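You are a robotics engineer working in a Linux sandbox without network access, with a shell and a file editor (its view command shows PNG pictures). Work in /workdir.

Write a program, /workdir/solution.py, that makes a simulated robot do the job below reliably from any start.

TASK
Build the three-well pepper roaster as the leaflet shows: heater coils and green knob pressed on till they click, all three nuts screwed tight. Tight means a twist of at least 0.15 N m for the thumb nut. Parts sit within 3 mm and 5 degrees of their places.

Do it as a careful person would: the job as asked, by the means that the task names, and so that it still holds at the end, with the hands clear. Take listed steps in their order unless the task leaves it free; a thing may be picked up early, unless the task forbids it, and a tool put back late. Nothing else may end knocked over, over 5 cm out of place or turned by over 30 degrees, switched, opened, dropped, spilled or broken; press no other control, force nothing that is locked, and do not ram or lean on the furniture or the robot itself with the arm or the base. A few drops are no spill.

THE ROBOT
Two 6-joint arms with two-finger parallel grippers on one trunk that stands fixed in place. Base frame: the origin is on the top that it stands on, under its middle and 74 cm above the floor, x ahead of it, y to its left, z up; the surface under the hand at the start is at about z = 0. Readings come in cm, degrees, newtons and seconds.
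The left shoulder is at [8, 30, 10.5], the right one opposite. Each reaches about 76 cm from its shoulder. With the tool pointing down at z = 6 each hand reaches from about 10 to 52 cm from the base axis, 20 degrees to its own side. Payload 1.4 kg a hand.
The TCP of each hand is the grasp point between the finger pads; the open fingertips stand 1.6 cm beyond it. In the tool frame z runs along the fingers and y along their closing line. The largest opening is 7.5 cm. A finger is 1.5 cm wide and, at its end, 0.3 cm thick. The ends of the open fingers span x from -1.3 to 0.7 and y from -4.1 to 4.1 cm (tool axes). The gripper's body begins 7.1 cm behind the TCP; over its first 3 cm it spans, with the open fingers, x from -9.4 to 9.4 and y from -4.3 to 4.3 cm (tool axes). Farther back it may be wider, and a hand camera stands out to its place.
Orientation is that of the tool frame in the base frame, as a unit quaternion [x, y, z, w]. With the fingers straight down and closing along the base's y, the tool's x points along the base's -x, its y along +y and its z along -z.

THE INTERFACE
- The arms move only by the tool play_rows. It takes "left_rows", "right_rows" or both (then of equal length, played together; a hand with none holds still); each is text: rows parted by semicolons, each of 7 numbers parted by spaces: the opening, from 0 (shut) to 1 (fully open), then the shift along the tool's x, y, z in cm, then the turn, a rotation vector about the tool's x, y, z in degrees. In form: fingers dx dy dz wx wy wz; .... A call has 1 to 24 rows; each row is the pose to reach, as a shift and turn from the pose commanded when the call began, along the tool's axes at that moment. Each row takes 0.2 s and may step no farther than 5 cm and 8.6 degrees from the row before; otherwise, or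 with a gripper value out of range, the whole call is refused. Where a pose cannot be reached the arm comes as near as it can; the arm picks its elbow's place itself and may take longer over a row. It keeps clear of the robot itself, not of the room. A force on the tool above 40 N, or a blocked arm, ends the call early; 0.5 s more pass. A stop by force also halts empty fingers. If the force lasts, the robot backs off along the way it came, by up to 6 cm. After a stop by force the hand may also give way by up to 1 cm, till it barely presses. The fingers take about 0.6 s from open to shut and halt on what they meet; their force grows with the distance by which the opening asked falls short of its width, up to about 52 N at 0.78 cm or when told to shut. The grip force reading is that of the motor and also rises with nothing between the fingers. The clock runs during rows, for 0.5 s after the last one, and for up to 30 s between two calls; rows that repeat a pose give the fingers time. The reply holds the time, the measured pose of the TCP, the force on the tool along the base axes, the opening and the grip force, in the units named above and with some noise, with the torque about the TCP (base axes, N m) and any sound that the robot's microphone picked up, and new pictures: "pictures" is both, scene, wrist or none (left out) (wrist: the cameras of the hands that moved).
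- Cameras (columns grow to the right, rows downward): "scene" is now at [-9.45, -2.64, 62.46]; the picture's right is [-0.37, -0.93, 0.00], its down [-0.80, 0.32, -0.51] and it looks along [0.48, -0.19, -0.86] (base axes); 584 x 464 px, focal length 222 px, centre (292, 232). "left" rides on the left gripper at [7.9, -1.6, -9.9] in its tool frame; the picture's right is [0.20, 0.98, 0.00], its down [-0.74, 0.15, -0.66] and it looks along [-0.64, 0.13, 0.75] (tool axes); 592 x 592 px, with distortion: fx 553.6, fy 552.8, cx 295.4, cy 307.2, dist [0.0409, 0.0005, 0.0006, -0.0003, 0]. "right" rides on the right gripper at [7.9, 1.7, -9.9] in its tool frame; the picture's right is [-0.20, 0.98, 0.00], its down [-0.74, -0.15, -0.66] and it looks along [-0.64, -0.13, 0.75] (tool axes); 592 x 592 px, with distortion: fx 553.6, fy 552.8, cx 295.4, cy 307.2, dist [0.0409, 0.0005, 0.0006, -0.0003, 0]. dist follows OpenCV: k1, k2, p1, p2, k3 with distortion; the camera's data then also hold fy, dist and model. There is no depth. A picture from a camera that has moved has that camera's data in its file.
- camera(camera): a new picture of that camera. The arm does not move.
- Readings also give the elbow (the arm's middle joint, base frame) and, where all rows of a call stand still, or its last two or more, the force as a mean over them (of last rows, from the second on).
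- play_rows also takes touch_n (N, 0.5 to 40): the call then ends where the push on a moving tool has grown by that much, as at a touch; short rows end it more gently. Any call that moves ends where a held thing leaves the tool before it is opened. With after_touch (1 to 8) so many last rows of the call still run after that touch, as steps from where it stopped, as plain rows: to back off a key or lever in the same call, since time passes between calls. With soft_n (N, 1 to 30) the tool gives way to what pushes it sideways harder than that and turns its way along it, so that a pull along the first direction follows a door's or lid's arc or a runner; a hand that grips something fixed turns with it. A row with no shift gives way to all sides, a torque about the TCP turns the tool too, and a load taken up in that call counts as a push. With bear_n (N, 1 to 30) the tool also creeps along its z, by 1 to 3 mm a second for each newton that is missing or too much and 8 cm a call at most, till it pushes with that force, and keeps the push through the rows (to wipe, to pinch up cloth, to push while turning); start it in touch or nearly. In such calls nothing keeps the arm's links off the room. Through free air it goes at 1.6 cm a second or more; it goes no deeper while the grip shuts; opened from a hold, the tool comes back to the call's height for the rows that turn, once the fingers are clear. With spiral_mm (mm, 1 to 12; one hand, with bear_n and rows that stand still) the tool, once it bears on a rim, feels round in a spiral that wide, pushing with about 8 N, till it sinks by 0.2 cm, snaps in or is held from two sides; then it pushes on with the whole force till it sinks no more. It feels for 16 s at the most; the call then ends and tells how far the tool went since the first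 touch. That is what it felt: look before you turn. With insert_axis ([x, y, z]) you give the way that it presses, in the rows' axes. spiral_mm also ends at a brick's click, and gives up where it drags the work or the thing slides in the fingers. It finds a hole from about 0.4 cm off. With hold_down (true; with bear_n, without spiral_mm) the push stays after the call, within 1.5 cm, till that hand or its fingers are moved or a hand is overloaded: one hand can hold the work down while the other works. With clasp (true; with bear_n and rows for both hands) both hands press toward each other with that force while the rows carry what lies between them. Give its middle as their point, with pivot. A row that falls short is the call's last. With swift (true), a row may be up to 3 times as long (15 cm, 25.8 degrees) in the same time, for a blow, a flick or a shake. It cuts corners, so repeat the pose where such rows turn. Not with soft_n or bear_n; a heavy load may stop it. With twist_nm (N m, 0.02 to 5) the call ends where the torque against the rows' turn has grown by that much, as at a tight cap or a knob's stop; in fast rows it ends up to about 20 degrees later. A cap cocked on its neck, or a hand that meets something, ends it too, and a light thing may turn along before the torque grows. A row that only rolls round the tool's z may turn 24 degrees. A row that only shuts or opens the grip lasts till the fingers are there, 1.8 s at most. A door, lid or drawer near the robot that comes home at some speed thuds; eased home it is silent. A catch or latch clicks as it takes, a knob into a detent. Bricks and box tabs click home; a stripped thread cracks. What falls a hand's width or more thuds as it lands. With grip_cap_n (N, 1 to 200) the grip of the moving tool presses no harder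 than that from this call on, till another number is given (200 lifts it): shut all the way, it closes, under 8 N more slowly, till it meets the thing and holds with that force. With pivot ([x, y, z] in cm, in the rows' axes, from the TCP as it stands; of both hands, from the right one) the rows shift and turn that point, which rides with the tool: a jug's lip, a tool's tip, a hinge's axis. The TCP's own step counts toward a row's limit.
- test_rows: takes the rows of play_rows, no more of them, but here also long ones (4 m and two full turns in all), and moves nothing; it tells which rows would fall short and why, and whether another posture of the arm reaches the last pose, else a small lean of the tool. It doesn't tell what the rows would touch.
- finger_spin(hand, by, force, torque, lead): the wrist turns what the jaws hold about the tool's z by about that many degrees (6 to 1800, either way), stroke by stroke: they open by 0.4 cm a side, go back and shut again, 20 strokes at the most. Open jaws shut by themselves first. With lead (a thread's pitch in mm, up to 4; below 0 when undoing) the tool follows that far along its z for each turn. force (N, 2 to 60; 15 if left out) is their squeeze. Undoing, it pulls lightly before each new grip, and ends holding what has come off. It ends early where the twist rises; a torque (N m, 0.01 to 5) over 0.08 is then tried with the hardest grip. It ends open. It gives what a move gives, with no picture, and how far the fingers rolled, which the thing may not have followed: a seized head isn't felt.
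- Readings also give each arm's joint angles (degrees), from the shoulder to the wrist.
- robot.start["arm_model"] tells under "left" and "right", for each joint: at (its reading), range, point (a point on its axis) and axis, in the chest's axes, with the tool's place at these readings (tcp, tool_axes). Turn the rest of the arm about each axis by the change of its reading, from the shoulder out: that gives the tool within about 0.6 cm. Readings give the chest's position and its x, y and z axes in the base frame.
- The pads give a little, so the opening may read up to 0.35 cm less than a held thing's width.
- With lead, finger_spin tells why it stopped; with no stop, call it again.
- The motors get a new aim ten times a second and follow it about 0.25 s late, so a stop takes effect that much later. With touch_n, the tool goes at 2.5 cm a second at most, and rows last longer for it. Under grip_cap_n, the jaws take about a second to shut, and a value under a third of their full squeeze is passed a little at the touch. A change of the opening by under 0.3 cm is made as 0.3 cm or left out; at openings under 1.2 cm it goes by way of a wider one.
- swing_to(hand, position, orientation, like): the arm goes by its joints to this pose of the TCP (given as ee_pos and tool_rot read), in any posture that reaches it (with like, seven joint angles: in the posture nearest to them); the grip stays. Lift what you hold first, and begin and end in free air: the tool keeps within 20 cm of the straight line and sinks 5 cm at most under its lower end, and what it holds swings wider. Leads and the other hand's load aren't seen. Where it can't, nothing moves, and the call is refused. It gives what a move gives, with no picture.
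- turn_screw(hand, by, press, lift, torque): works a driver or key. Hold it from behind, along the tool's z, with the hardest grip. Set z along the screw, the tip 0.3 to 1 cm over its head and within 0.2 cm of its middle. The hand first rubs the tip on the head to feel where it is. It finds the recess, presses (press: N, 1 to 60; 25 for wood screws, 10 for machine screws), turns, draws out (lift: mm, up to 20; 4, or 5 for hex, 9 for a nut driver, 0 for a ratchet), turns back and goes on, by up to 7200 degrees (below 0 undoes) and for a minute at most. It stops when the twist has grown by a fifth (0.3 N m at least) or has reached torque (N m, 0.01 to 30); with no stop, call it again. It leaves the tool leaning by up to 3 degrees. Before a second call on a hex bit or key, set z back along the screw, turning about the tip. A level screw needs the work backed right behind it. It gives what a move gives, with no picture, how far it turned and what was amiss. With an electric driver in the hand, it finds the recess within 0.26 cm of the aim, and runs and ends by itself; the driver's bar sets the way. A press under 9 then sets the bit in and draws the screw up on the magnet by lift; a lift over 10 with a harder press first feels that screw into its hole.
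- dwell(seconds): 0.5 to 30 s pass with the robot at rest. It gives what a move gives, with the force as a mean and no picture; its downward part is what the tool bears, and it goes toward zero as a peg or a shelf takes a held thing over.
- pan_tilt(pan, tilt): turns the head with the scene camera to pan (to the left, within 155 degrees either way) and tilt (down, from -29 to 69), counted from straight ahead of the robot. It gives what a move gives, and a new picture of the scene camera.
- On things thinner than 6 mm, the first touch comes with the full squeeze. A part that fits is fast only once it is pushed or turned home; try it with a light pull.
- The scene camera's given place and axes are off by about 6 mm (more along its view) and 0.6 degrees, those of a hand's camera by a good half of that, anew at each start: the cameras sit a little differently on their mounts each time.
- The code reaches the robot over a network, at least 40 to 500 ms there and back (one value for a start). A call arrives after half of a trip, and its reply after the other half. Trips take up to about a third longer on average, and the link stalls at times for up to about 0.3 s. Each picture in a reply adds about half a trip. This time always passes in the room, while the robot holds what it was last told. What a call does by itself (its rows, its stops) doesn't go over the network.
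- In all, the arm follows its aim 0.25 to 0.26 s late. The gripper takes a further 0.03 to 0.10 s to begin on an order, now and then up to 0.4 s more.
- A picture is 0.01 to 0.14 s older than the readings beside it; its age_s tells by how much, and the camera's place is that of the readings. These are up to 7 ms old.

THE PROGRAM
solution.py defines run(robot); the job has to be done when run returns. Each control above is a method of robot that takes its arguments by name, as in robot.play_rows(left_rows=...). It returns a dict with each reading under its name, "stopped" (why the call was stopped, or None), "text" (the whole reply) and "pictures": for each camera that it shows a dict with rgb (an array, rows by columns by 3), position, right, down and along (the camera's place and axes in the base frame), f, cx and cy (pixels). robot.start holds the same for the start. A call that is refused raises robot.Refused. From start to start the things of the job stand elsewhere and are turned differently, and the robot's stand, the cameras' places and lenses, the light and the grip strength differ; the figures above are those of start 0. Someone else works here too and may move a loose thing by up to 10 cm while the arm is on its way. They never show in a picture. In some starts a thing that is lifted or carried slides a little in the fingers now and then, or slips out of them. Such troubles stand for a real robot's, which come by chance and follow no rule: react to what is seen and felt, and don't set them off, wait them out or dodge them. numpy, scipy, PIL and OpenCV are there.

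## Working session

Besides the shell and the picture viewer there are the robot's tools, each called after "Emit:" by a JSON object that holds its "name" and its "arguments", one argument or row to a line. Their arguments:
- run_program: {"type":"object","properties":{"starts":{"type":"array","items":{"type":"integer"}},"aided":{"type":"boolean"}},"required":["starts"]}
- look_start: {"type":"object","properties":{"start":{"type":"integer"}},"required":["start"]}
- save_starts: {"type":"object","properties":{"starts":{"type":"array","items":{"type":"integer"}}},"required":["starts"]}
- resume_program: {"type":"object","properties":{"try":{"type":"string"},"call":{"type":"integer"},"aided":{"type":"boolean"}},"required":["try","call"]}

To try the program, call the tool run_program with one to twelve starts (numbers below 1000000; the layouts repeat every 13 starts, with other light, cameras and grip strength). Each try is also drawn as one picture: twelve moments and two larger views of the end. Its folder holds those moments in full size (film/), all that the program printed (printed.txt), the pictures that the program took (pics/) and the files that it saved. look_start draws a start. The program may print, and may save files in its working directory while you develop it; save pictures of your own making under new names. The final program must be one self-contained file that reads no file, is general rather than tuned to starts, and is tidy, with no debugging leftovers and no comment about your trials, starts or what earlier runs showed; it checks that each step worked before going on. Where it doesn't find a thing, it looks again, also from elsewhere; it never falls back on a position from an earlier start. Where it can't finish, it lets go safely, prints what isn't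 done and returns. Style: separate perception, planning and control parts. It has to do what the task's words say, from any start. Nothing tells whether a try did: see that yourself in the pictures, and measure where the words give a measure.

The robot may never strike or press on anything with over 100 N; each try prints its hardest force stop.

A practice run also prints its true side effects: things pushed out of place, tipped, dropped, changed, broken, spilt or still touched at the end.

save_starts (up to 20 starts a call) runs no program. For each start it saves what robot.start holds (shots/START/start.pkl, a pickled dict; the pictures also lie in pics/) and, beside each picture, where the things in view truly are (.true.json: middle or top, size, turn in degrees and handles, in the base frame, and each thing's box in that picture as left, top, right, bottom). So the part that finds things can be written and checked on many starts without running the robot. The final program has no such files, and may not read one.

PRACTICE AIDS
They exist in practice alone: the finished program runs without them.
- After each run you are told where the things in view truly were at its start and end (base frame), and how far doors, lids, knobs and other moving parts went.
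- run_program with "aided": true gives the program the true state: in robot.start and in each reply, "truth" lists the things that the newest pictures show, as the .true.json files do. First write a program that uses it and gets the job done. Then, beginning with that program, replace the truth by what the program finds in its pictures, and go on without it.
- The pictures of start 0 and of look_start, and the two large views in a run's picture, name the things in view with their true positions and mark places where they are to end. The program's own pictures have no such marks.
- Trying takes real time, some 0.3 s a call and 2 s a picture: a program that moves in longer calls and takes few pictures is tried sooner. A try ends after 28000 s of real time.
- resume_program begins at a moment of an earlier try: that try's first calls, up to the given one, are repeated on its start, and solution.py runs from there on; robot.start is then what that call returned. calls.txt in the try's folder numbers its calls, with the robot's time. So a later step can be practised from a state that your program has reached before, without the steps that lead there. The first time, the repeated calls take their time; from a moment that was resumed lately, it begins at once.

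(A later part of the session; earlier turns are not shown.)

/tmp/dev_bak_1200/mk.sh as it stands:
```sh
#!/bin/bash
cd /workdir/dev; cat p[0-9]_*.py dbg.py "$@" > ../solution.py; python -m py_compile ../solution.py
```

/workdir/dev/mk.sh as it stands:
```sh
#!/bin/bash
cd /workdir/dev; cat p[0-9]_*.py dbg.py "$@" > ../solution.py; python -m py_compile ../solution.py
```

Emit:
{"name": "run_program", "arguments": {
  "starts": [4,0,11,17,8,21],
  "aided": true
}}

```text
start 4: the program ran to its end; ended at 379 s after 117 calls; force stops 0; side effects: none; picture: runs/036_start4/film.png
truly, at the start (base frame, cm): roaster base middle [30.0, 5.5, 7.8], turned -88.0 degrees; clay well middle [40.5, 22.3, 5.6], turned -86.0 degrees; clay well middle [38.0, 32.6, 5.6], turned -94.0 degrees; clay well middle [39.9, 43.9, 5.6], turned -70.0 degrees; roaster shell middle [40.5, -20.7, 5.6], turned -70.0 degrees; roaster top plate middle [27.5, -36.8, 1.4], turned -72.0 degrees; well lid middle [6.5, 12.6, 1.6], turned -66.0 degrees; well lid middle [20.4, 32.9, 1.6], turned -109.0 degrees; well lid middle [13.6, 41.5, 1.6], turned -91.0 degrees; heater coil middle [30.9, 21.1, 3.7], turned -97.0 degrees; heater coil middle [29.4, 30.8, 3.7], turned -92.0 degrees; thumb nut middle [13.5, 3.3, 0.7], turned -85.0 degrees; thumb nut middle [14.2, -3.5, 0.7], turned -116.0 degrees; thumb nut middle [12.1, -16.0, 0.7], turned -117.0 degrees; green knob middle [14.7, 14.5, 0.9], turned -103.0 degrees; leaflet middle [63.1, 15.9, 13.3], turned -85.0 degrees
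truly, at the end (base frame, cm): roaster base middle [30.0, 5.5, 7.8], turned -88.0 degrees; clay well middle [40.5, 22.3, 5.6], turned -86.0 degrees; clay well middle [38.0, 32.6, 5.6], turned -94.0 degrees; clay well middle [39.9, 43.9, 5.6], turned -70.0 degrees; roaster shell middle [32.2, 5.6, 8.0], turned -67.0 degrees; roaster top plate middle [27.5, -36.8, 1.4], turned -72.0 degrees; well lid middle [6.5, 12.6, 1.6], turned -66.0 degrees; well lid middle [20.4, 32.9, 1.6], turned -109.0 degrees; well lid middle [13.6, 41.5, 1.6], turned -91.0 degrees; heater coil middle [30.9, 21.1, 3.7], turned -97.0 degrees; heater coil middle [29.4, 30.8, 3.7], turned -92.0 degrees; heater coil middle [29.6, 44.4, 3.7], turned -91.0 degrees; thumb nut middle [13.5, 3.3, 0.7], turned -85.0 degrees; thumb nut middle [14.2, -3.5, 0.7], turned -116.0 degrees; thumb nut middle [12.1, -16.0, 0.7], turned -117.0 degrees; green knob middle [14.7, 14.5, 0.9], turned -103.0 degrees
first TRUE [32.1, 5.6] [2.4, 13.6] tilt 0 yaw -66.0
second TRUE [32.2, 5.6] [2.4, 13.6] tilt 0 yaw -67.0
t=379

start 0: the program ran to its end; ended at 383 s after 121 calls; force stops 0; side effects: none; picture: runs/036_start0/film.png
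truly, at the start (base frame, cm): roaster base middle [28.4, -25.0, 7.8], turned -90.0 degrees; clay well middle [48.3, -16.6, 5.6], turned -75.0 degrees; clay well middle [38.5, -0.8, 5.6], turned -93.0 degrees; clay well middle [38.9, 10.8, 5.6], turned -110.0 degrees; roaster shell middle [43.9, -48.7, 5.6], turned -88.0 degrees; roaster top plate middle [26.6, -68.1, 1.4], turned -58.0 degrees; well lid middle [10.6, -9.7, 1.6], turned -56.0 degrees; well lid middle [9.8, 1.8, 1.6], turned -70.0 degrees; well lid middle [14.1, 15.3, 1.6], turned -100.0 degrees; heater coil middle [33.7, -10.1, 3.7], turned -96.0 degrees; heater coil middle [28.5, 0.9, 3.7], turned -80.0 degrees; heater coil middle [28.8, 14.5, 3.7], turned -98.0 degrees; thumb nut middle [19.7, -36.8, 0.7], turned -115.0 degrees; green knob middle [19.2, -14.0, 0.9], turned -111.0 degrees; leaflet middle [65.3, -15.7, 13.3], turned -92.0 degrees
truly, at the end (base frame, cm): roaster base middle [28.4, -25.0, 7.8], turned -90.0 degrees; clay well middle [48.3, -16.6, 5.6], turned -75.0 degrees; clay well middle [38.5, -0.8, 5.6], turned -93.0 degrees; clay well middle [38.9, 10.8, 5.6], turned -110.0 degrees; roaster shell middle [30.6, -24.9, 8.0], turned -55.0 degrees; roaster top plate middle [26.6, -68.1, 1.4], turned -58.0 degrees; well lid middle [10.6, -9.7, 1.6], turned -56.0 degrees; well lid middle [9.8, 1.8, 1.6], turned -70.0 degrees; well lid middle [14.1, 15.3, 1.6], turned -100.0 degrees; heater coil middle [33.7, -10.1, 3.7], turned -96.0 degrees; heater coil middle [28.5, 0.9, 3.7], turned -80.0 degrees; heater coil middle [28.8, 14.5, 3.7], turned -98.0 degrees; thumb nut middle [19.7, -36.8, 0.7], turned -115.0 degrees; thumb nut middle [25.1, -47.7, 0.7], turned -103.0 degrees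; green knob middle [19.2, -14.0, 0.9], turned -111.0 degrees
first TRUE [30.5, -24.9] [2.4, 13.6] tilt 0 yaw -54.0
second TRUE [30.6, -24.9] [2.4, 13.6] tilt 0 yaw -55.0
t=383

start 11: the program ran to its end; ended at 385 s after 121 calls; force stops 0; side effects: none; picture: runs/036_start11/film.png
truly, at the start (base frame, cm): roaster base middle [30.3, 5.8, 7.8], turned -89.0 degrees; clay well middle [43.1, 21.6, 5.6], turned -78.0 degrees; clay well middle [41.8, 30.8, 5.6], turned -83.0 degrees; clay well middle [38.5, 39.0, 5.6], turned -99.0 degrees; roaster shell middle [38.2, -16.1, 5.6], turned -92.0 degrees; roaster top plate middle [35.5, -35.5, 1.4], turned -68.0 degrees; well lid middle [8.1, 13.1, 1.6], turned -70.0 degrees; well lid middle [20.5, 24.8, 1.6], turned -97.0 degrees; well lid middle [17.8, 43.8, 1.6], turned -112.0 degrees; heater coil middle [30.7, 20.7, 3.7], turned -91.0 degrees; heater coil middle [31.6, 29.8, 3.7], turned -98.0 degrees; thumb nut middle [25.4, -12.3, 0.7], turned -86.0 degrees; thumb nut middle [8.8, -2.3, 0.7], turned -68.0 degrees; thumb nut middle [23.0, -19.3, 0.7], turned -57.0 degrees; green knob middle [13.6, 4.3, 0.9], turned -101.0 degrees; leaflet middle [65.8, 12.4, 13.3], turned -91.0 degrees
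truly, at the end (base frame, cm): roaster base middle [30.3, 5.8, 7.8], turned -89.0 degrees; clay well middle [43.1, 21.6, 5.6], turned -78.0 degrees; clay well middle [41.8, 30.8, 5.6], turned -83.0 degrees; clay well middle [38.5, 39.0, 5.6], turned -99.0 degrees; roaster shell middle [32.4, 5.8, 8.0], turned -52.0 degrees; roaster top plate middle [35.5, -35.5, 1.4], turned -68.0 degrees; well lid middle [8.1, 13.1, 1.6], turned -70.0 degrees; well lid middle [20.5, 24.8, 1.6], turned -97.0 degrees; well lid middle [17.8, 43.8, 1.6], turned -112.0 degrees; heater coil middle [30.7, 20.7, 3.7], turned -91.0 degrees; heater coil middle [31.6, 29.8, 3.7], turned -98.0 degrees; heater coil middle [28.6, 46.3, 3.7], turned -92.0 degrees; thumb nut middle [25.4, -12.3, 0.7], turned -86.0 degrees; thumb nut middle [8.8, -2.3, 0.7], turned -68.0 degrees; thumb nut middle [23.0, -19.3, 0.7], turned -57.0 degrees; green knob middle [13.6, 4.3, 0.9], turned -101.0 degrees
first TRUE [32.3, 5.8] [2.4, 13.6] tilt 0 yaw -47.0
second TRUE [32.4, 5.8] [2.4, 13.6] tilt 0 yaw -52.0
t=385

start 17: the program ran to its end; ended at 371 s after 119 calls; force stops 0; side effects: none; picture: runs/036_start17/film.png
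truly, at the start (base frame, cm): roaster base middle [30.0, 5.5, 7.8], turned -88.0 degrees; clay well middle [40.5, 22.3, 5.6], turned -86.0 degrees; clay well middle [38.0, 32.6, 5.6], turned -94.0 degrees; clay well middle [39.9, 43.9, 5.6], turned -70.0 degrees; roaster shell middle [40.6, -20.7, 5.6], turned -70.0 degrees; roaster top plate middle [27.5, -36.8, 1.4], turned -72.0 degrees; well lid middle [6.5, 12.6, 1.6], turned -66.0 degrees; well lid middle [20.4, 32.9, 1.6], turned -109.0 degrees; well lid middle [13.6, 41.5, 1.6], turned -91.0 degrees; heater coil middle [30.9, 21.1, 3.7], turned -97.0 degrees; heater coil middle [29.4, 30.8, 3.7], turned -92.0 degrees; thumb nut middle [13.5, 3.3, 0.7], turned -85.0 degrees; thumb nut middle [14.2, -3.5, 0.7], turned -116.0 degrees; thumb nut middle [12.1, -16.0, 0.7], turned -117.0 degrees; green knob middle [14.7, 14.5, 0.9], turned -103.0 degrees; leaflet middle [63.1, 15.9, 13.3], turned -85.0 degrees
truly, at the end (base frame, cm): roaster base middle [30.0, 5.5, 7.8], turned -88.0 degrees; clay well middle [40.5, 22.3, 5.6], turned -86.0 degrees; clay well middle [38.0, 32.6, 5.6], turned -94.0 degrees; clay well middle [39.9, 43.9, 5.6], turned -70.0 degrees; roaster shell middle [32.1, 5.5, 8.0], turned -75.0 degrees; roaster top plate middle [27.5, -36.8, 1.4], turned -72.0 degrees; well lid middle [6.5, 12.6, 1.6], turned -66.0 degrees; well lid middle [20.4, 32.9, 1.6], turned -109.0 degrees; well lid middle [13.6, 41.5, 1.6], turned -91.0 degrees; heater coil middle [30.9, 21.1, 3.7], turned -97.0 degrees; heater coil middle [29.4, 30.8, 3.7], turned -92.0 degrees; heater coil middle [29.6, 44.4, 3.7], turned -91.0 degrees; thumb nut middle [13.5, 3.3, 0.7], turned -85.0 degrees; thumb nut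 middle [14.2, -3.5, 0.7], turned -116.0 degrees; thumb nut middle [12.1, -16.0, 0.7], turned -117.0 degrees; green knob middle [14.7, 14.5, 0.9], turned -103.0 degrees
first TRUE [32.1, 5.7] [2.4, 13.6] tilt 0 yaw -66.0
second TRUE [32.1, 5.5] [2.4, 13.6] tilt 0 yaw -75.0
t=371

start 8: the program ran to its end; ended at 430 s after 131 calls; force stops 0; side effects: none; picture: runs/036_start8/film.png
truly, at the start (base frame, cm): roaster base middle [32.6, 5.5, 7.8], turned -91.0 degrees; clay well middle [41.4, 21.9, 5.6], turned -86.0 degrees; clay well middle [37.9, 29.9, 5.6], turned -96.0 degrees; clay well middle [47.8, 34.8, 5.6], turned -101.0 degrees; roaster shell middle [34.1, -16.4, 5.6], turned -87.0 degrees; roaster top plate middle [22.1, -31.3, 1.4], turned -86.0 degrees; well lid middle [18.2, 23.4, 1.6], turned -72.0 degrees; well lid middle [16.4, 32.8, 1.6], turned -78.0 degrees; well lid middle [14.8, 42.6, 1.6], turned -76.0 degrees; heater coil middle [29.4, 20.6, 3.7], turned -92.0 degrees; heater coil middle [28.7, 30.7, 3.7], turned -105.0 degrees; heater coil middle [32.5, 43.6, 3.7], turned -60.0 degrees; thumb nut middle [17.6, -7.1, 0.7], turned -77.0 degrees; thumb nut middle [12.7, -8.1, 0.7], turned -80.0 degrees; thumb nut middle [7.5, -10.5, 0.7], turned -73.0 degrees; green knob middle [15.4, 3.6, 0.9], turned -110.0 degrees
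truly, at the end (base frame, cm): roaster base middle [32.6, 5.5, 7.8], turned -91.0 degrees; clay well middle [41.4, 21.9, 5.6], turned -86.0 degrees; clay well middle [37.9, 29.9, 5.6], turned -96.0 degrees; clay well middle [47.8, 34.8, 5.6], turned -101.0 degrees; roaster shell middle [34.7, 5.4, 8.0], turned -58.0 degrees; roaster top plate middle [22.1, -31.3, 1.4], turned -86.0 degrees; well lid middle [18.2, 23.4, 1.6], turned -72.0 degrees; well lid middle [16.4, 32.8, 1.6], turned -78.0 degrees; well lid middle [14.8, 42.6, 1.6], turned -76.0 degrees; heater coil middle [29.4, 20.6, 3.7], turned -92.0 degrees; heater coil middle [28.7, 30.7, 3.7], turned -105.0 degrees; heater coil middle [32.5, 43.6, 3.7], turned -60.0 degrees; thumb nut middle [17.6, -7.1, 0.7], turned -77.0 degrees; thumb nut middle [12.7, -8.1, 0.7], turned -80.0 degrees; thumb nut middle [7.5, -10.5, 0.7], turned -73.0 degrees; green knob middle [15.4, 3.6, 0.9], turned -110.0 degrees
first TRUE [34.6, 5.5] [2.4, 13.6] tilt 0 yaw -51.0
second TRUE [34.7, 5.4] [2.4, 13.6] tilt 0 yaw -58.0
t=430

start 21: the program ran to its end; ended at 451 s after 137 calls; force stops 0; side effects: none; picture: runs/036_start21/film.png
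truly, at the start (base frame, cm): roaster base middle [32.6, 5.5, 7.8], turned -91.0 degrees; clay well middle [41.4, 21.9, 5.6], turned -86.0 degrees; clay well middle [37.9, 29.9, 5.6], turned -96.0 degrees; clay well middle [47.8, 34.8, 5.6], turned -101.0 degrees; roaster shell middle [34.1, -16.4, 5.6], turned -87.0 degrees; roaster top plate middle [22.1, -31.3, 1.4], turned -86.0 degrees; well lid middle [18.2, 23.4, 1.6], turned -72.0 degrees; well lid middle [16.4, 32.8, 1.6], turned -78.0 degrees; well lid middle [14.8, 42.6, 1.6], turned -76.0 degrees; heater coil middle [29.4, 20.6, 3.7], turned -92.0 degrees; heater coil middle [28.7, 30.7, 3.7], turned -105.0 degrees; heater coil middle [32.5, 43.6, 3.7], turned -60.0 degrees; thumb nut middle [17.6, -7.1, 0.7], turned -77.0 degrees; thumb nut middle [12.7, -8.1, 0.7], turned -80.0 degrees; thumb nut middle [7.5, -10.5, 0.7], turned -73.0 degrees; green knob middle [15.4, 3.6, 0.9], turned -110.0 degrees
truly, at the end (base frame, cm): roaster base middle [32.6, 5.5, 7.8], turned -91.0 degrees; clay well middle [41.4, 21.9, 5.6], turned -86.0 degrees; clay well middle [37.9, 29.9, 5.6], turned -96.0 degrees; clay well middle [47.8, 34.8, 5.6], turned -101.0 degrees; roaster shell middle [34.7, 5.4, 8.0], turned -59.0 degrees; roaster top plate middle [22.1, -31.3, 1.4], turned -86.0 degrees; well lid middle [18.2, 23.4, 1.6], turned -72.0 degrees; well lid middle [16.4, 32.8, 1.6], turned -78.0 degrees; well lid middle [14.8, 42.6, 1.6], turned -76.0 degrees; heater coil middle [29.4, 20.6, 3.7], turned -92.0 degrees; heater coil middle [28.7, 30.7, 3.7], turned -105.0 degrees; heater coil middle [32.5, 43.6, 3.7], turned -60.0 degrees; thumb nut middle [17.6, -7.1, 0.7], turned -77.0 degrees; thumb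 nut middle [12.7, -8.1, 0.7], turned -80.0 degrees; thumb nut middle [7.5, -10.5, 0.7], turned -73.0 degrees; green knob middle [15.4, 3.6, 0.9], turned -110.0 degrees
first TRUE [34.7, 5.5] [2.4, 13.6] tilt 0 yaw -51.0
second TRUE [34.7, 5.4] [2.4, 13.6] tilt 0 yaw -59.0
t=451
```

```bash
cd /workdir/runs; for d in 036_*; do echo "== $d"; grep -h "pick shell\|sink shell gate 1.4\|recover\|fitted\|stopped\|leant" $d/log.txt | cut -c1-150; done
```

```text
== 036_start0
[19 t=65] pick shell [ 43.81 -48.98] right pitch 35 yaw -41 roll 0 merit 2.8 2.0
   [70] sink shell gate 1.4 True from [0.01 0.01 1.77] to [ 0.19 -0.05  0.12 -0.09 -0.34 -0.14] TRUE [30.3, -24.9] [4.0, 15.3] tilt 1 yaw -54.0
  [73] fitted [ 0.01 -0.01  0.06] lean 0.2 TRUE [30.5, -24.9] [2.4, 13.6] tilt 0 yaw -54.0
[74 t=239] pick shell [ 30.51 -25.12] right pitch 42 yaw -6 roll 0 merit 2.8 1.9
   [116] sink shell gate 1.4 True from [0.03 0.07 1.8 ] to [ 0.12  0.08  0.13  0.03 -0.03 -0.09] TRUE [30.5, -25.0] [3.8, 15.3] tilt 1 yaw -55.0
  [119] fitted [ 0.02 -0.    0.1 ] lean 0.4 TRUE [30.6, -24.9] [2.4, 13.6] tilt 0 yaw -55.0
== 036_start11
[12 t=44] pick shell [ 38.25 -16.56] left pitch 35 yaw -87 roll 0 merit 2.7 1.9
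   [63] sink shell gate 1.4 True from [ 0.14 -0.08  1.93] to [ 0.17 -0.14  0.15 -0.21 -0.54 -0.16] TRUE [32.2, 5.9] [4.2, 15.5] tilt 0 yaw -47.0
  [66] fitted [-0.01 -0.02 -0.05] lean 0.3 TRUE [32.3, 5.8] [2.4, 13.6] tilt 0 yaw -47.0
[67 t=216] pick shell [32.25  5.42] left pitch 42 yaw 2 roll 0 merit 2.6 1.7
   [116] sink shell gate 1.4 True from [-0.   -0.09  1.84] to [ 0.18 -0.17  0.19 -0.24 -0.39  0.02] TRUE [32.3, 5.9] [4.1, 15.4] tilt 0 yaw -52.0
  [119] fitted [ 0.01 -0.01  0.06] lean 0.4 TRUE [32.4, 5.8] [2.4, 13.6] tilt 0 yaw -52.0
== 036_start17
[15 t=46] pick shell [ 41.44 -20.71] right pitch 42 yaw 2 roll 0 merit 2.8 1.7
   [59] sink shell gate 1.4 True from [0.   0.08 1.86] to [ 0.17  0.17  0.55  0.52 -0.38 -0.1 ] TRUE [31.8, 5.7] [3.8, 15.2] tilt 1 yaw -66.0
  [62] fitted [0.01 0.   0.05] lean 0.4 TRUE [32.1, 5.7] [2.4, 13.6] tilt 0 yaw -66.0
[64 t=200] pick shell [33.    5.53] left pitch 35 yaw -34 roll 0 merit 2.7 1.9
   [114] sink shell gate 1.4 True from [ 0.02 -0.05  1.93] to [ 0.08 -0.07  0.16 -0.13 -0.18 -0.1 ] TRUE [32.1, 5.5] [4.1, 15.4] tilt 0 yaw -75.0
  [117] fitted [ 0.   -0.04 -0.  ] lean 0.4 TRUE [32.1, 5.5] [2.4, 13.6] tilt 0 yaw -75.0
== 036_start21
[12 t=44] pick shell [ 34.98 -15.82] left pitch 35 yaw -67 roll 0 merit 2.8 2.0
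   [86] sink shell gate 1.4 True from [-0.03 -0.01  1.82] to [ 0.15  0.02  0.12 -0.26 -0.22  0.17] TRUE [34.4, 5.5] [4.1, 15.4] tilt 0 yaw -51.0
  [89] fitted [ 0.01 -0.01  0.  ] lean 0.0 TRUE [34.7, 5.5] [2.4, 13.6] tilt 0 yaw -51.0
[90 t=305] pick shell [35.8  6. ] left pitch 42 yaw -1 roll 0 merit 2.6 1.7
   [132] sink shell gate 1.4 True from [0.01 0.01 1.74] to [ 0.1  -0.12  0.14 -0.11 -0.28  0.04] TRUE [34.6, 5.5] [4.0, 15.3] tilt 0 yaw -58.0
  [135] fitted [ 0.01 -0.04 -0.01] lean 0.5 TRUE [34.7, 5.4] [2.4, 13.6] tilt 0 yaw -59.0
== 036_start4
[11 t=36] pick shell [ 41.32 -19.17] right pitch 42 yaw 4 roll 0 merit 2.8 1.7
   [57] sink shell gate 1.4 True from [0.02 0.   1.86] to [-0.11  0.35  0.35  0.62 -0.31  0.25] TRUE [32.3, 5.4] [3.9, 15.3] tilt 1 yaw -66.0
  [60] fitted [ 0.02  0.01 -0.  ] lean 0.3 TRUE [32.1, 5.6] [2.4, 13.6] tilt 0 yaw -66.0
[62 t=203] pick shell [32.76  6.77] left pitch 35 yaw -33 roll 0 merit 2.7 1.9
   [112] sink shell gate 1.4 True from [0.04 0.04 1.77] to [ 0.02 -0.06  0.14 -0.47 -0.09  0.01] TRUE [32.1, 5.6] [4.0, 15.3] tilt 0 yaw -67.0
  [115] fitted [ 0.01 -0.01 -0.03] lean 0.2 TRUE [32.2, 5.6] [2.4, 13.6] tilt 0 yaw -67.0
== 036_start8
[12 t=44] pick shell [ 33.92 -15.81] left pitch 35 yaw -67 roll 0 merit 2.8 2.0
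   [66] sink shell gate 1.4 True from [-0.06 -0.08  1.86] to [ 0.13 -0.03  0.13 -0.09 -0.33  0.  ] TRUE [34.4, 5.4] [4.2, 15.5] tilt 0 yaw -51.0
  [69] fitted [-0.   -0.02 -0.08] lean 0.2 TRUE [34.6, 5.5] [2.4, 13.6] tilt 0 yaw -51.0
[70 t=233] pick shell [34.59  5.93] left pitch 42 yaw -1 roll 0 merit 2.6 1.7
   [126] sink shell gate 1.4 True from [0.01 0.   1.75] to [ 0.1  -0.13  0.16 -0.11 -0.2  -0.08] TRUE [34.6, 5.6] [4.0, 15.4] tilt 1 yaw -58.0
  [129] fitted [ 0.   -0.05 -0.02] lean 0.3 TRUE [34.7, 5.4] [2.4, 13.6] tilt 0 yaw -58.0
```

```bash
cd /workdir/dev; ./mk.sh x5.py; python -m py_compile ../solution.py && tail -3 ../solution.py; df -h /workdir | tail -1
```

```text
    guarded(job.wind_up); job.report(); job.rig.view('scene'); say('end call %d t=%.0f cpu=%.0f'%(N(),job.rig.robot.t,time.process_time())); save(job,'end')
def run(robot):
    job=fresh(robot); guarded(job.build); conclude(job)
/dev/vda        252G  9.7G   72G  12% /
```

Emit:
{"name": "run_program", "arguments": {
  "starts": [25,26,27,28,30,32,33,34,35,36,37,43],
  "aided": false
}}

```text
start 25: the program ran to its end; ended at 2534 s after 926 calls; force stops 0; side effects: none; picture: runs/037_start25/film.png
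truly, at the start (base frame, cm): roaster base middle [28.4, -25.0, 7.8], turned -90.0 degrees; clay well middle [46.3, -17.1, 5.6], turned -115.0 degrees; clay well middle [45.0, -2.5, 5.6], turned -71.0 degrees; clay well middle [38.4, 14.3, 5.6], turned -68.0 degrees; roaster shell middle [41.4, -48.1, 5.6], turned -61.0 degrees; roaster top plate middle [16.7, -61.7, 1.4], turned -76.0 degrees; well lid middle [9.5, -16.8, 1.6], turned -95.0 degrees; well lid middle [18.8, -2.0, 1.6], turned -111.0 degrees; well lid middle [8.7, 10.8, 1.6], turned -123.0 degrees; heater coil middle [32.7, -6.9, 3.7], turned -91.0 degrees; heater coil middle [30.2, 3.2, 3.7], turned -90.0 degrees; heater coil middle [29.2, 14.4, 3.7], turned -90.0 degrees; thumb nut middle [21.9, -37.1, 0.7], turned -118.0 degrees; green knob middle [16.6, -13.7, 0.9], turned -70.0 degrees; leaflet middle [65.9, -27.4, 13.3], turned -90.0 degrees
truly, at the end (base frame, cm): roaster base middle [28.4, -25.0, 7.8], turned -90.0 degrees; clay well middle [28.2, -21.0, 8.8], turned -53.0 degrees; clay well middle [35.1, -25.0, 8.8], turned -88.0 degrees; clay well middle [28.3, -29.0, 8.8], turned -123.0 degrees; roaster shell middle [30.5, -25.0, 8.0], turned -8.0 degrees; roaster top plate middle [30.6, -25.0, 15.0], turned 30.0 degrees; well lid middle [35.1, -25.0, 15.3], turned -133.0 degrees; well lid middle [28.3, -29.0, 15.3], turned -176.0 degrees; well lid middle [28.2, -21.1, 15.3], turned 155.0 degrees; heater coil middle [35.1, -25.0, 6.9], turned -26.0 degrees; heater coil middle [28.2, -29.0, 6.9], turned 176.0 degrees; thumb nut middle [34.1, -31.1, 14.7], turned -85.0 degrees; thumb nut middle [34.0, -18.9, 14.7], turned -70.0 degrees; thumb nut middle [23.5, -25.1, 14.7], turned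 4.0 degrees; green knob middle [19.0, -25.1, 3.1], turned -16.0 degrees
Setback: the right arm was stopped in row 1 (right hand): the held thing left the tool; the commanded pose is now the measured one.
Setback: the right arm was stopped in row 5 (right hand): the held thing left the tool; the commanded pose is now the measured one.
Setback: the right arm is too short.
The roaster is built. Clicks heard: 4. Nuts tightened with: 0.33 N m, 0.25 N m, 0.38 N m.
end call 926 t=2534 cpu=194

start 26: the program ran to its end; ended at 2245 s after 810 calls; force stops 0; side effects: none; picture: runs/037_start26/film.png
truly, at the start (base frame, cm): roaster base middle [28.4, -25.0, 7.8], turned -90.0 degrees; clay well middle [48.3, -16.6, 5.6], turned -75.0 degrees; clay well middle [38.5, -0.8, 5.6], turned -93.0 degrees; clay well middle [38.9, 10.8, 5.6], turned -110.0 degrees; roaster shell middle [43.9, -48.7, 5.6], turned -88.0 degrees; roaster top plate middle [26.6, -68.1, 1.4], turned -58.0 degrees; well lid middle [10.6, -9.7, 1.6], turned -56.0 degrees; well lid middle [9.8, 1.8, 1.6], turned -70.0 degrees; well lid middle [14.1, 15.3, 1.6], turned -100.0 degrees; heater coil middle [33.7, -10.1, 3.7], turned -96.0 degrees; heater coil middle [28.5, 0.9, 3.7], turned -80.0 degrees; heater coil middle [28.8, 14.5, 3.7], turned -98.0 degrees; thumb nut middle [19.7, -36.8, 0.7], turned -115.0 degrees; green knob middle [19.2, -14.0, 0.9], turned -111.0 degrees; leaflet middle [65.3, -15.7, 13.3], turned -92.0 degrees
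truly, at the end (base frame, cm): roaster base middle [28.4, -25.0, 7.8], turned -90.0 degrees; roaster shell middle [30.6, -24.9, 8.0], turned -37.0 degrees; roaster top plate middle [30.6, -25.0, 15.0], turned 30.0 degrees; well lid middle [35.2, -25.0, 15.3], turned -124.0 degrees; well lid middle [28.3, -21.0, 15.3], turned -115.0 degrees; well lid middle [28.3, -28.9, 15.3], turned 145.0 degrees; thumb nut middle [34.0, -18.9, 14.7], turned -49.0 degrees; thumb nut middle [34.1, -31.0, 14.7], turned -70.0 degrees; thumb nut middle [23.5, -25.0, 14.7], turned -8.0 degrees; green knob middle [19.0, -25.0, 3.1], turned -46.0 degrees
Setback: the lid is not where it was.
The roaster is built. Clicks heard: 4. Nuts tightened with: 0.35 N m, 0.29 N m, 0.30 N m.
end call 810 t=2245 cpu=157

start 27: the program ran to its end; ended at 2491 s after 852 calls; force stops 0; side effects: none; picture: runs/037_start27/film.png
truly, at the start (base frame, cm): roaster base middle [28.4, -15.0, 7.8], turned -90.0 degrees; clay well middle [42.5, 1.4, 5.6], turned -103.0 degrees; clay well middle [43.6, 11.3, 5.6], turned -101.0 degrees; clay well middle [38.6, 20.8, 5.6], turned -77.0 degrees; roaster shell middle [38.5, -40.3, 5.6], turned -109.0 degrees; roaster top plate middle [18.6, -54.0, 1.4], turned -68.0 degrees; well lid middle [14.7, 1.0, 1.6], turned -125.0 degrees; well lid middle [19.0, 11.0, 1.6], turned -99.0 degrees; well lid middle [10.8, 11.4, 1.6], turned -91.0 degrees; heater coil middle [28.4, 2.2, 3.7], turned -82.0 degrees; heater coil middle [31.4, 12.1, 3.7], turned -91.0 degrees; heater coil middle [29.2, 23.5, 3.7], turned -90.0 degrees; thumb nut middle [12.8, -16.1, 0.7], turned -78.0 degrees; thumb nut middle [13.9, -28.8, 0.7], turned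 -118.0 degrees; thumb nut middle [22.3, -33.5, 0.7], turned -109.0 degrees; green knob middle [13.5, -8.2, 0.9], turned -83.0 degrees
truly, at the end (base frame, cm): roaster base middle [28.4, -15.0, 7.8], turned -90.0 degrees; clay well middle [28.3, -18.9, 8.8], turned -98.0 degrees; clay well middle [28.2, -11.0, 8.8], turned -121.0 degrees; roaster shell middle [30.4, -15.0, 8.0], turned -50.0 degrees; roaster top plate middle [30.5, -14.9, 15.0], turned 30.0 degrees; well lid middle [28.2, -18.9, 15.3], turned -176.0 degrees; well lid middle [28.2, -10.9, 15.3], turned -127.0 degrees; well lid middle [35.1, -14.9, 15.3], turned -150.0 degrees; thumb nut middle [23.5, -15.0, 14.7], turned -71.0 degrees; thumb nut middle [34.0, -8.9, 14.7], turned 65.0 degrees; thumb nut middle [34.0, -21.1, 14.7], turned -73.0 degrees; green knob middle [19.0, -15.0, 3.1], turned -14.0 degrees
Setback: the fingers do not get round the lid.
The roaster is built. Clicks heard: 4. Nuts tightened with: 0.52 N m, 0.32 N m, 0.32 N m.
end call 852 t=2490 cpu=154

start 28: the program ran to its end; ended at 2239 s after 838 calls; force stops 0; side effects: none; picture: runs/037_start28/film.png
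truly, at the start (base frame, cm): roaster base middle [26.4, -24.6, 7.8], turned -92.0 degrees; clay well middle [42.5, -7.6, 5.6], turned -90.0 degrees; clay well middle [43.0, 1.7, 5.6], turned -109.0 degrees; clay well middle [38.4, 14.3, 5.6], turned -90.0 degrees; roaster shell middle [40.0, -48.7, 5.6], turned -105.0 degrees; roaster top plate middle [23.2, -64.6, 1.4], turned -57.0 degrees; well lid middle [20.9, -8.5, 1.6], turned -109.0 degrees; well lid middle [12.4, 2.0, 1.6], turned -102.0 degrees; well lid middle [11.6, 12.0, 1.6], turned -75.0 degrees; heater coil middle [32.3, -7.1, 3.7], turned -94.0 degrees; heater coil middle [33.9, 2.6, 3.7], turned -92.0 degrees; heater coil middle [28.9, 12.5, 3.7], turned -89.0 degrees; green knob middle [17.1, -17.1, 0.9], turned -87.0 degrees; leaflet middle [65.0, -20.7, 13.3], turned -95.0 degrees
truly, at the end (base frame, cm): roaster base middle [26.4, -24.6, 7.8], turned -92.0 degrees; clay well middle [26.2, -28.5, 8.8], turned -116.0 degrees; clay well middle [26.5, -20.6, 8.8], turned -118.0 degrees; roaster shell middle [28.6, -24.7, 8.0], turned -53.0 degrees; roaster top plate middle [28.6, -24.7, 15.0], turned 27.0 degrees; well lid middle [26.2, -28.6, 15.3], turned -161.0 degrees; well lid middle [26.5, -20.6, 15.3], turned -152.0 degrees; well lid middle [33.3, -24.8, 15.3], turned -173.0 degrees; heater coil middle [33.1, -24.8, 6.9], turned 31.0 degrees; thumb nut middle [32.2, -18.7, 14.7], turned 179.0 degrees; thumb nut middle [31.8, -30.9, 14.7], turned -144.0 degrees; thumb nut middle [21.5, -24.4, 14.7], turned -71.0 degrees; green knob middle [17.0, -24.3, 3.1], turned -63.0 degrees
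The roaster is built. Clicks heard: 4. Nuts tightened with: 0.41 N m, 0.48 N m, 0.40 N m.
end call 838 t=2239 cpu=169

start 30: the program ran to its end; ended at 2385 s after 842 calls; force stops 0; side effects: none; picture: runs/037_start30/film.png
truly, at the start (base frame, cm): roaster base middle [30.0, 5.5, 7.8], turned -88.0 degrees; clay well middle [40.5, 22.3, 5.6], turned -86.0 degrees; clay well middle [38.0, 32.6, 5.6], turned -94.0 degrees; clay well middle [39.9, 43.9, 5.6], turned -70.0 degrees; roaster shell middle [40.6, -20.7, 5.6], turned -71.0 degrees; roaster top plate middle [27.5, -36.8, 1.4], turned -72.0 degrees; well lid middle [6.5, 12.6, 1.6], turned -66.0 degrees; well lid middle [20.4, 32.9, 1.6], turned -109.0 degrees; well lid middle [13.6, 41.5, 1.6], turned -91.0 degrees; heater coil middle [30.9, 21.1, 3.7], turned -97.0 degrees; heater coil middle [29.4, 30.8, 3.7], turned -92.0 degrees; thumb nut middle [13.5, 3.3, 0.7], turned -85.0 degrees; thumb nut middle [14.2, -3.5, 0.7], turned -116.0 degrees; thumb nut middle [12.1, -16.0, 0.7], turned -117.0 degrees; green knob middle [14.7, 14.5, 0.9], turned -103.0 degrees; leaflet middle [63.1, 15.9, 13.3], turned -85.0 degrees
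truly, at the end (base frame, cm): roaster base middle [30.0, 5.5, 7.8], turned -88.0 degrees; clay well middle [30.0, 1.5, 8.8], turned -130.0 degrees; clay well middle [29.7, 9.4, 8.8], turned -150.0 degrees; roaster shell middle [32.1, 5.6, 8.0], turned -51.0 degrees; roaster top plate middle [32.2, 5.5, 15.0], turned 32.0 degrees; well lid middle [30.0, 1.5, 15.3], turned -55.0 degrees; well lid middle [36.7, 5.7, 15.3], turned 169.0 degrees; well lid middle [29.7, 9.5, 15.3], turned -140.0 degrees; thumb nut middle [25.1, 5.3, 14.7], turned -78.0 degrees; thumb nut middle [35.4, 11.8, 14.7], turned -90.0 degrees; thumb nut middle [35.9, -0.4, 14.7], turned -129.0 degrees; green knob middle [20.6, 5.1, 3.1], turned -127.0 degrees
Setback: the left arm was stopped in row 11 (left hand): the held thing left the tool; the commanded pose is now the measured one.
The roaster is built. Clicks heard: 4. Nuts tightened with: 0.46 N m, 0.35 N m, 0.31 N m.
end call 842 t=2385 cpu=151

start 32: the program ran to its end; ended at 2167 s after 845 calls; force stops 0; side effects: none; picture: runs/037_start32/film.png
truly, at the start (base frame, cm): roaster base middle [28.4, -15.0, 7.8], turned -90.0 degrees; clay well middle [44.9, -8.7, 5.6], turned -100.0 degrees; clay well middle [45.9, 9.3, 5.6], turned -124.0 degrees; clay well middle [42.7, 20.1, 5.6], turned -107.0 degrees; roaster shell middle [40.4, -38.0, 5.6], turned -89.0 degrees; roaster top plate middle [21.3, -54.7, 1.4], turned -63.0 degrees; well lid middle [26.7, -0.2, 1.6], turned -97.0 degrees; well lid middle [15.1, 1.8, 1.6], turned -95.0 degrees; well lid middle [11.2, 11.7, 1.6], turned -104.0 degrees; heater coil middle [36.3, 1.0, 3.7], turned -89.0 degrees; heater coil middle [27.9, 11.0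, 3.7], turned -92.0 degrees; heater coil middle [28.2, 26.4, 3.7], turned -98.0 degrees; thumb nut middle [12.6, -17.2, 0.7], turned -68.0 degrees; thumb nut middle [26.2, -35.2, 0.7], turned -125.0 degrees; green knob middle [15.0, -10.3, 0.9], turned -108.0 degrees; leaflet middle [62.2, -26.7, 13.3], turned -92.0 degrees
truly, at the end (base frame, cm): roaster base middle [28.4, -15.0, 7.8], turned -90.0 degrees; clay well middle [28.2, -19.0, 8.8], turned -129.0 degrees; clay well middle [35.2, -15.0, 8.8], turned -118.0 degrees; clay well middle [28.2, -11.0, 8.8], turned -156.0 degrees; roaster shell middle [30.5, -15.1, 8.0], turned -34.0 degrees; roaster top plate middle [30.5, -15.0, 15.0], turned 30.0 degrees; well lid middle [28.2, -11.0, 15.3], turned -83.0 degrees; well lid middle [28.1, -18.9, 15.3], turned -141.0 degrees; well lid middle [35.1, -15.0, 15.3], turned -163.0 degrees; heater coil middle [28.2, -19.0, 6.9], turned -178.0 degrees; heater coil middle [35.1, -15.0, 6.9], turned -58.0 degrees; heater coil middle [28.2, -11.0, 6.9], turned -159.0 degrees; thumb nut middle [23.5, -15.0, 14.7], turned -69.0 degrees; thumb nut middle [34.0, -8.9, 14.7], turned -82.0 degrees; thumb nut middle [34.0, -21.1, 14.7], turned -7.0 degrees; green knob middle [19.0, -15.0, 3.1], turned -47.0 degrees
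The roaster is built. Clicks heard: 4. Nuts tightened with: 0.51 N m, 0.44 N m, 0.42 N m.
end call 845 t=2167 cpu=159

start 33: the program ran to its end; ended at 2454 s after 849 calls; force stops 0; side effects: none; picture: runs/037_start33/film.png
truly, at the start (base frame, cm): roaster base middle [28.4, -25.0, 7.8], turned -90.0 degrees; clay well middle [40.2, -8.4, 5.6], turned -107.0 degrees; clay well middle [37.9, 2.2, 5.6], turned -95.0 degrees; clay well middle [39.5, 12.6, 5.6], turned -117.0 degrees; roaster shell middle [39.0, -50.4, 5.6], turned -97.0 degrees; roaster top plate middle [21.3, -61.7, 1.4], turned -86.0 degrees; well lid middle [16.2, -8.8, 1.6], turned -114.0 degrees; well lid middle [17.9, 2.2, 1.6], turned -101.0 degrees; well lid middle [9.8, 13.2, 1.6], turned -90.0 degrees; heater coil middle [28.3, -8.4, 3.7], turned -88.0 degrees; heater coil middle [28.6, 1.2, 3.7], turned -82.0 degrees; heater coil middle [29.8, 16.6, 3.7], turned -103.0 degrees; thumb nut middle [15.1, -47.9, 0.7], turned -81.0 degrees; green knob middle [13.7, -21.5, 0.9], turned -108.0 degrees; leaflet middle [60.5, -16.0, 13.3], turned -101.0 degrees
truly, at the end (base frame, cm): roaster base middle [28.4, -25.0, 7.8], turned -90.0 degrees; clay well middle [35.1, -24.9, 8.8], turned -118.0 degrees; clay well middle [28.2, -21.0, 8.8], turned -88.0 degrees; clay well middle [28.3, -28.9, 8.8], turned -170.0 degrees; roaster shell middle [30.4, -25.0, 8.0], turned -41.0 degrees; roaster top plate middle [30.5, -24.9, 15.0], turned 30.0 degrees; well lid middle [28.2, -29.0, 15.3], turned -167.0 degrees; well lid middle [28.2, -21.0, 15.3], turned -147.0 degrees; well lid middle [35.1, -25.0, 15.3], turned 178.0 degrees; heater coil middle [28.2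, -21.0, 6.9], turned -97.0 degrees; thumb nut middle [23.5, -25.0, 14.7], turned -28.0 degrees; thumb nut middle [34.0, -31.1, 14.7], turned 175.0 degrees; thumb nut middle [34.0, -18.9, 14.7], turned -4.0 degrees; green knob middle [19.0, -25.0, 3.1], turned -58.0 degrees
Setback: the right arm was held back by its own limits.
The roaster is built. Clicks heard: 4. Nuts tightened with: 0.48 N m, 0.45 N m, 0.27 N m.
end call 849 t=2454 cpu=155

start 34: the program ran to its end; ended at 2465 s after 814 calls; force stops 0; side effects: none; picture: runs/037_start34/film.png
truly, at the start (base frame, cm): roaster base middle [32.6, 5.5, 7.8], turned -91.0 degrees; clay well middle [41.4, 21.9, 5.6], turned -86.0 degrees; clay well middle [37.9, 29.9, 5.6], turned -96.0 degrees; clay well middle [47.8, 34.8, 5.6], turned -101.0 degrees; roaster shell middle [34.1, -16.4, 5.6], turned -87.0 degrees; roaster top plate middle [22.1, -31.3, 1.4], turned -86.0 degrees; well lid middle [18.2, 23.4, 1.6], turned -72.0 degrees; well lid middle [16.4, 32.8, 1.6], turned -78.0 degrees; well lid middle [14.8, 42.6, 1.6], turned -76.0 degrees; heater coil middle [29.4, 20.6, 3.7], turned -92.0 degrees; heater coil middle [28.7, 30.7, 3.7], turned -105.0 degrees; heater coil middle [32.5, 43.6, 3.7], turned -60.0 degrees; thumb nut middle [17.6, -7.1, 0.7], turned -77.0 degrees; thumb nut middle [12.7, -8.1, 0.7], turned -80.0 degrees; thumb nut middle [7.5, -10.5, 0.7], turned -73.0 degrees; green knob middle [15.4, 3.6, 0.9], turned -110.0 degrees
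truly, at the end (base frame, cm): roaster base middle [32.6, 5.5, 7.8], turned -91.0 degrees; clay well middle [32.4, 1.5, 8.8], turned -148.0 degrees; roaster shell middle [34.7, 5.4, 8.0], turned -74.0 degrees; roaster top plate middle [34.7, 5.6, 15.0], turned -91.0 degrees; well lid middle [32.4, 1.4, 15.3], turned -122.0 degrees; well lid middle [32.5, 9.5, 15.3], turned -35.0 degrees; well lid middle [39.4, 5.3, 15.3], turned -119.0 degrees; thumb nut middle [27.7, 5.6, 14.7], turned -96.0 degrees; thumb nut middle [38.1, -0.6, 14.7], turned -109.0 degrees; thumb nut middle [38.3, 11.5, 14.7], turned 5.0 degrees; green knob middle [23.2, 5.7, 3.1], turned -138.0 degrees
Setback: the base is not where it was.
The roaster is built. Clicks heard: 4. Nuts tightened with: 0.31 N m, 0.35 N m, 0.31 N m.
end call 814 t=2464 cpu=147

start 35: the program ran to its end; ended at 2612 s after 985 calls; force stops 0; side effects: none; picture: runs/037_start35/film.png
truly, at the start (base frame, cm): roaster base middle [27.1, -24.7, 7.8], turned -90.0 degrees; clay well middle [42.7, -10.4, 5.6], turned -90.0 degrees; clay well middle [38.6, 2.0, 5.6], turned -71.0 degrees; clay well middle [40.7, 15.0, 5.6], turned -59.0 degrees; roaster shell middle [36.5, -49.0, 5.6], turned -98.0 degrees; roaster top plate middle [18.0, -65.8, 1.4], turned -103.0 degrees; well lid middle [7.6, -15.1, 1.6], turned -119.0 degrees; well lid middle [18.2, 2.1, 1.6], turned -118.0 degrees; well lid middle [20.4, 12.5, 1.6], turned -103.0 degrees; heater coil middle [33.5, -8.0, 3.7], turned -82.0 degrees; heater coil middle [28.8, 3.0, 3.7], turned -87.0 degrees; heater coil middle [30.6, 14.7, 3.7], turned -97.0 degrees; thumb nut middle [16.0, -46.5, 0.7], turned -113.0 degrees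; green knob middle [18.3, -18.8, 0.9], turned -117.0 degrees; leaflet middle [59.9, -18.2, 13.3], turned -94.0 degrees
truly, at the end (base frame, cm): roaster base middle [27.1, -24.7, 7.8], turned -90.0 degrees; clay well middle [27.0, -20.7, 8.8], turned -91.0 degrees; roaster shell middle [29.2, -24.7, 8.0], turned -39.0 degrees; roaster top plate middle [29.3, -24.7, 15.0], turned 30.0 degrees; well lid middle [33.9, -24.7, 15.3], turned -159.0 degrees; well lid middle [26.9, -28.6, 15.3], turned -177.0 degrees; well lid middle [26.9, -20.7, 15.3], turned -149.0 degrees; thumb nut middle [32.7, -18.7, 14.7], turned -150.0 degrees; thumb nut middle [32.7, -30.8, 14.7], turned 135.0 degrees; thumb nut middle [22.2, -24.7, 14.7], turned -42.0 degrees; green knob middle [17.7, -24.7, 3.1], turned -109.0 degrees
  survey t=134 missing ['nut'] 
Setback: the nut is not where it was.
Setback: the fingers do not get round the lid.
The roaster is built. Clicks heard: 4. Nuts tightened with: 0.37 N m, 0.43 N m, 0.33 N m.
end call 985 t=2612 cpu=193

start 36: the program ran to its end; ended at 2370 s after 866 calls; force stops 0; side effects: none; picture: runs/037_start36/film.png
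truly, at the start (base frame, cm): roaster base middle [28.5, -14.0, 7.8], turned -90.0 degrees; clay well middle [47.5, -9.8, 5.6], turned -103.0 degrees; clay well middle [43.1, 8.2, 5.6], turned -93.0 degrees; clay well middle [45.9, 18.4, 5.6], turned -81.0 degrees; roaster shell middle [38.8, -37.6, 5.6], turned -82.0 degrees; roaster top plate middle [21.7, -54.4, 1.4], turned -61.0 degrees; well lid middle [9.5, -8.7, 1.6], turned -65.0 degrees; well lid middle [19.3, 3.0, 1.6], turned -64.0 degrees; well lid middle [15.4, 23.8, 1.6], turned -96.0 degrees; heater coil middle [29.7, 1.4, 3.7], turned -81.0 degrees; heater coil middle [33.1, 11.0, 3.7], turned -98.0 degrees; heater coil middle [33.2, 24.1, 3.7], turned -109.0 degrees; thumb nut middle [24.7, -32.3, 0.7], turned -84.0 degrees; thumb nut middle [16.3, -28.9, 0.7], turned -72.0 degrees; thumb nut middle [22.9, -27.8, 0.7], turned -69.0 degrees; green knob middle [18.0, -6.0, 0.9], turned -98.0 degrees
truly, at the end (base frame, cm): roaster base middle [28.5, -14.0, 7.8], turned -90.0 degrees; clay well middle [35.3, -14.0, 8.8], turned -117.0 degrees; clay well middle [28.3, -17.9, 8.8], turned -93.0 degrees; roaster shell middle [30.7, -14.0, 8.0], turned -29.0 degrees; roaster top plate middle [30.7, -14.0, 15.0], turned 150.0 degrees; well lid middle [35.3, -14.0, 15.3], turned -107.0 degrees; well lid middle [28.3, -18.0, 15.3], turned -100.0 degrees; well lid middle [28.3, -10.2, 15.3], turned -61.0 degrees; heater coil middle [28.3, -18.0, 6.9], turned -118.0 degrees; heater coil middle [35.2, -14.0, 6.9], turned -166.0 degrees; thumb nut middle [23.6, -14.1, 14.7], turned -21.0 degrees; thumb nut middle [34.1, -8.0, 14.7], turned 116.0 degrees; thumb nut middle [34.1, -20.1, 14.7], turned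 -44.0 degrees; green knob middle [19.1, -14.1, 3.1], turned -40.0 degrees
Setback: the well is not where it was.
The roaster is built. Clicks heard: 4. Nuts tightened with: 0.37 N m, 0.26 N m, 0.27 N m.
end call 866 t=2370 cpu=160

start 37: the program ran to its end; ended at 2321 s after 844 calls; force stops 0; side effects: none; picture: runs/037_start37/film.png
truly, at the start (base frame, cm): roaster base middle [30.3, 5.8, 7.8], turned -89.0 degrees; clay well middle [43.1, 21.6, 5.6], turned -78.0 degrees; clay well middle [41.8, 30.8, 5.6], turned -84.0 degrees; clay well middle [38.5, 39.0, 5.6], turned -99.0 degrees; roaster shell middle [38.2, -16.1, 5.6], turned -92.0 degrees; roaster top plate middle [35.5, -35.5, 1.4], turned -68.0 degrees; well lid middle [8.1, 13.1, 1.6], turned -70.0 degrees; well lid middle [20.5, 24.8, 1.6], turned -97.0 degrees; well lid middle [17.8, 43.8, 1.6], turned -112.0 degrees; heater coil middle [30.7, 20.7, 3.7], turned -91.0 degrees; heater coil middle [31.6, 29.8, 3.7], turned -98.0 degrees; thumb nut middle [25.4, -12.3, 0.7], turned -86.0 degrees; thumb nut middle [8.8, -2.3, 0.7], turned -68.0 degrees; thumb nut middle [23.0, -19.3, 0.7], turned -57.0 degrees; green knob middle [13.6, 4.3, 0.9], turned -101.0 degrees; leaflet middle [65.8, 12.4, 13.3], turned -91.0 degrees
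truly, at the end (base frame, cm): roaster base middle [30.3, 5.8, 7.8], turned -89.0 degrees; clay well middle [37.1, 5.9, 8.8], turned -128.0 degrees; clay well middle [30.3, 1.7, 8.8], turned -128.0 degrees; clay well middle [30.1, 9.8, 8.8], turned -161.0 degrees; roaster shell middle [32.5, 5.9, 8.0], turned -71.0 degrees; roaster top plate middle [32.4, 5.9, 15.0], turned 31.0 degrees; well lid middle [30.2, 1.8, 15.3], turned -57.0 degrees; well lid middle [37.1, 6.0, 15.3], turned -141.0 degrees; well lid middle [30.1, 9.8, 15.3], turned 131.0 degrees; thumb nut middle [25.4, 5.7, 14.7], turned -93.0 degrees; thumb nut middle [36.1, -0.1, 14.7], turned 161.0 degrees; thumb nut middle [35.8, 12.0, 14.7], turned -28.0 degrees; green knob middle [20.9, 5.6, 3.1], turned -145.0 degrees
Setback: the coil is not where it was.
The roaster is built. Clicks heard: 4. Nuts tightened with: 0.36 N m, 0.29 N m, 0.35 N m.
end call 844 t=2321 cpu=155

start 43: the program ran to its end; ended at 2863 s after 947 calls; force stops 0; side effects: none; picture: runs/037_start43/film.png
truly, at the start (base frame, cm): roaster base middle [30.0, 5.5, 7.8], turned -88.0 degrees; clay well middle [40.5, 22.3, 5.6], turned -86.0 degrees; clay well middle [38.0, 32.6, 5.6], turned -94.0 degrees; clay well middle [39.9, 43.9, 5.6], turned -70.0 degrees; roaster shell middle [40.6, -20.7, 5.6], turned -71.0 degrees; roaster top plate middle [27.5, -36.8, 1.4], turned -72.0 degrees; well lid middle [6.5, 12.6, 1.6], turned -66.0 degrees; well lid middle [20.4, 32.9, 1.6], turned -109.0 degrees; well lid middle [13.6, 41.5, 1.6], turned -91.0 degrees; heater coil middle [30.9, 21.1, 3.7], turned -97.0 degrees; heater coil middle [29.4, 30.8, 3.7], turned -92.0 degrees; thumb nut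 middle [13.5, 3.3, 0.7], turned -85.0 degrees; thumb nut middle [14.2, -3.5, 0.7], turned -116.0 degrees; thumb nut middle [12.1, -16.0, 0.7], turned -117.0 degrees; green knob middle [14.7, 14.5, 0.9], turned -103.0 degrees; leaflet middle [63.1, 15.9, 13.3], turned -85.0 degrees
truly, at the end (base frame, cm): roaster base middle [30.0, 5.5, 7.8], turned -88.0 degrees; roaster shell middle [32.1, 5.7, 8.0], turned -49.0 degrees; roaster top plate middle [32.1, 5.6, 15.0], turned 32.0 degrees; well lid middle [30.0, 1.6, 15.3], turned -123.0 degrees; well lid middle [36.8, 5.8, 15.3], turned 163.0 degrees; well lid middle [29.7, 9.4, 15.3], turned -135.0 degrees; thumb nut middle [25.1, 5.3, 14.7], turned -78.0 degrees; thumb nut middle [35.4, 11.8, 14.7], turned -89.0 degrees; thumb nut middle [35.9, -0.3, 14.7], turned -129.0 degrees; green knob middle [20.6, 5.1, 3.1], turned -134.0 degrees
  survey t=146 missing ['lid'] 
Setback: the left arm was stopped in row 6 (left hand): the held thing left the tool; the commanded pose is now the measured one.
Setback: the fingers do not get round the shell.
Setback: the left arm was stopped in row 16 (left hand): the held thing left the tool; the commanded pose is now the measured one.
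The roaster is built. Clicks heard: 4. Nuts tightened with: 0.44 N m, 0.35 N m, 0.33 N m.
end call 947 t=2862 cpu=183
```

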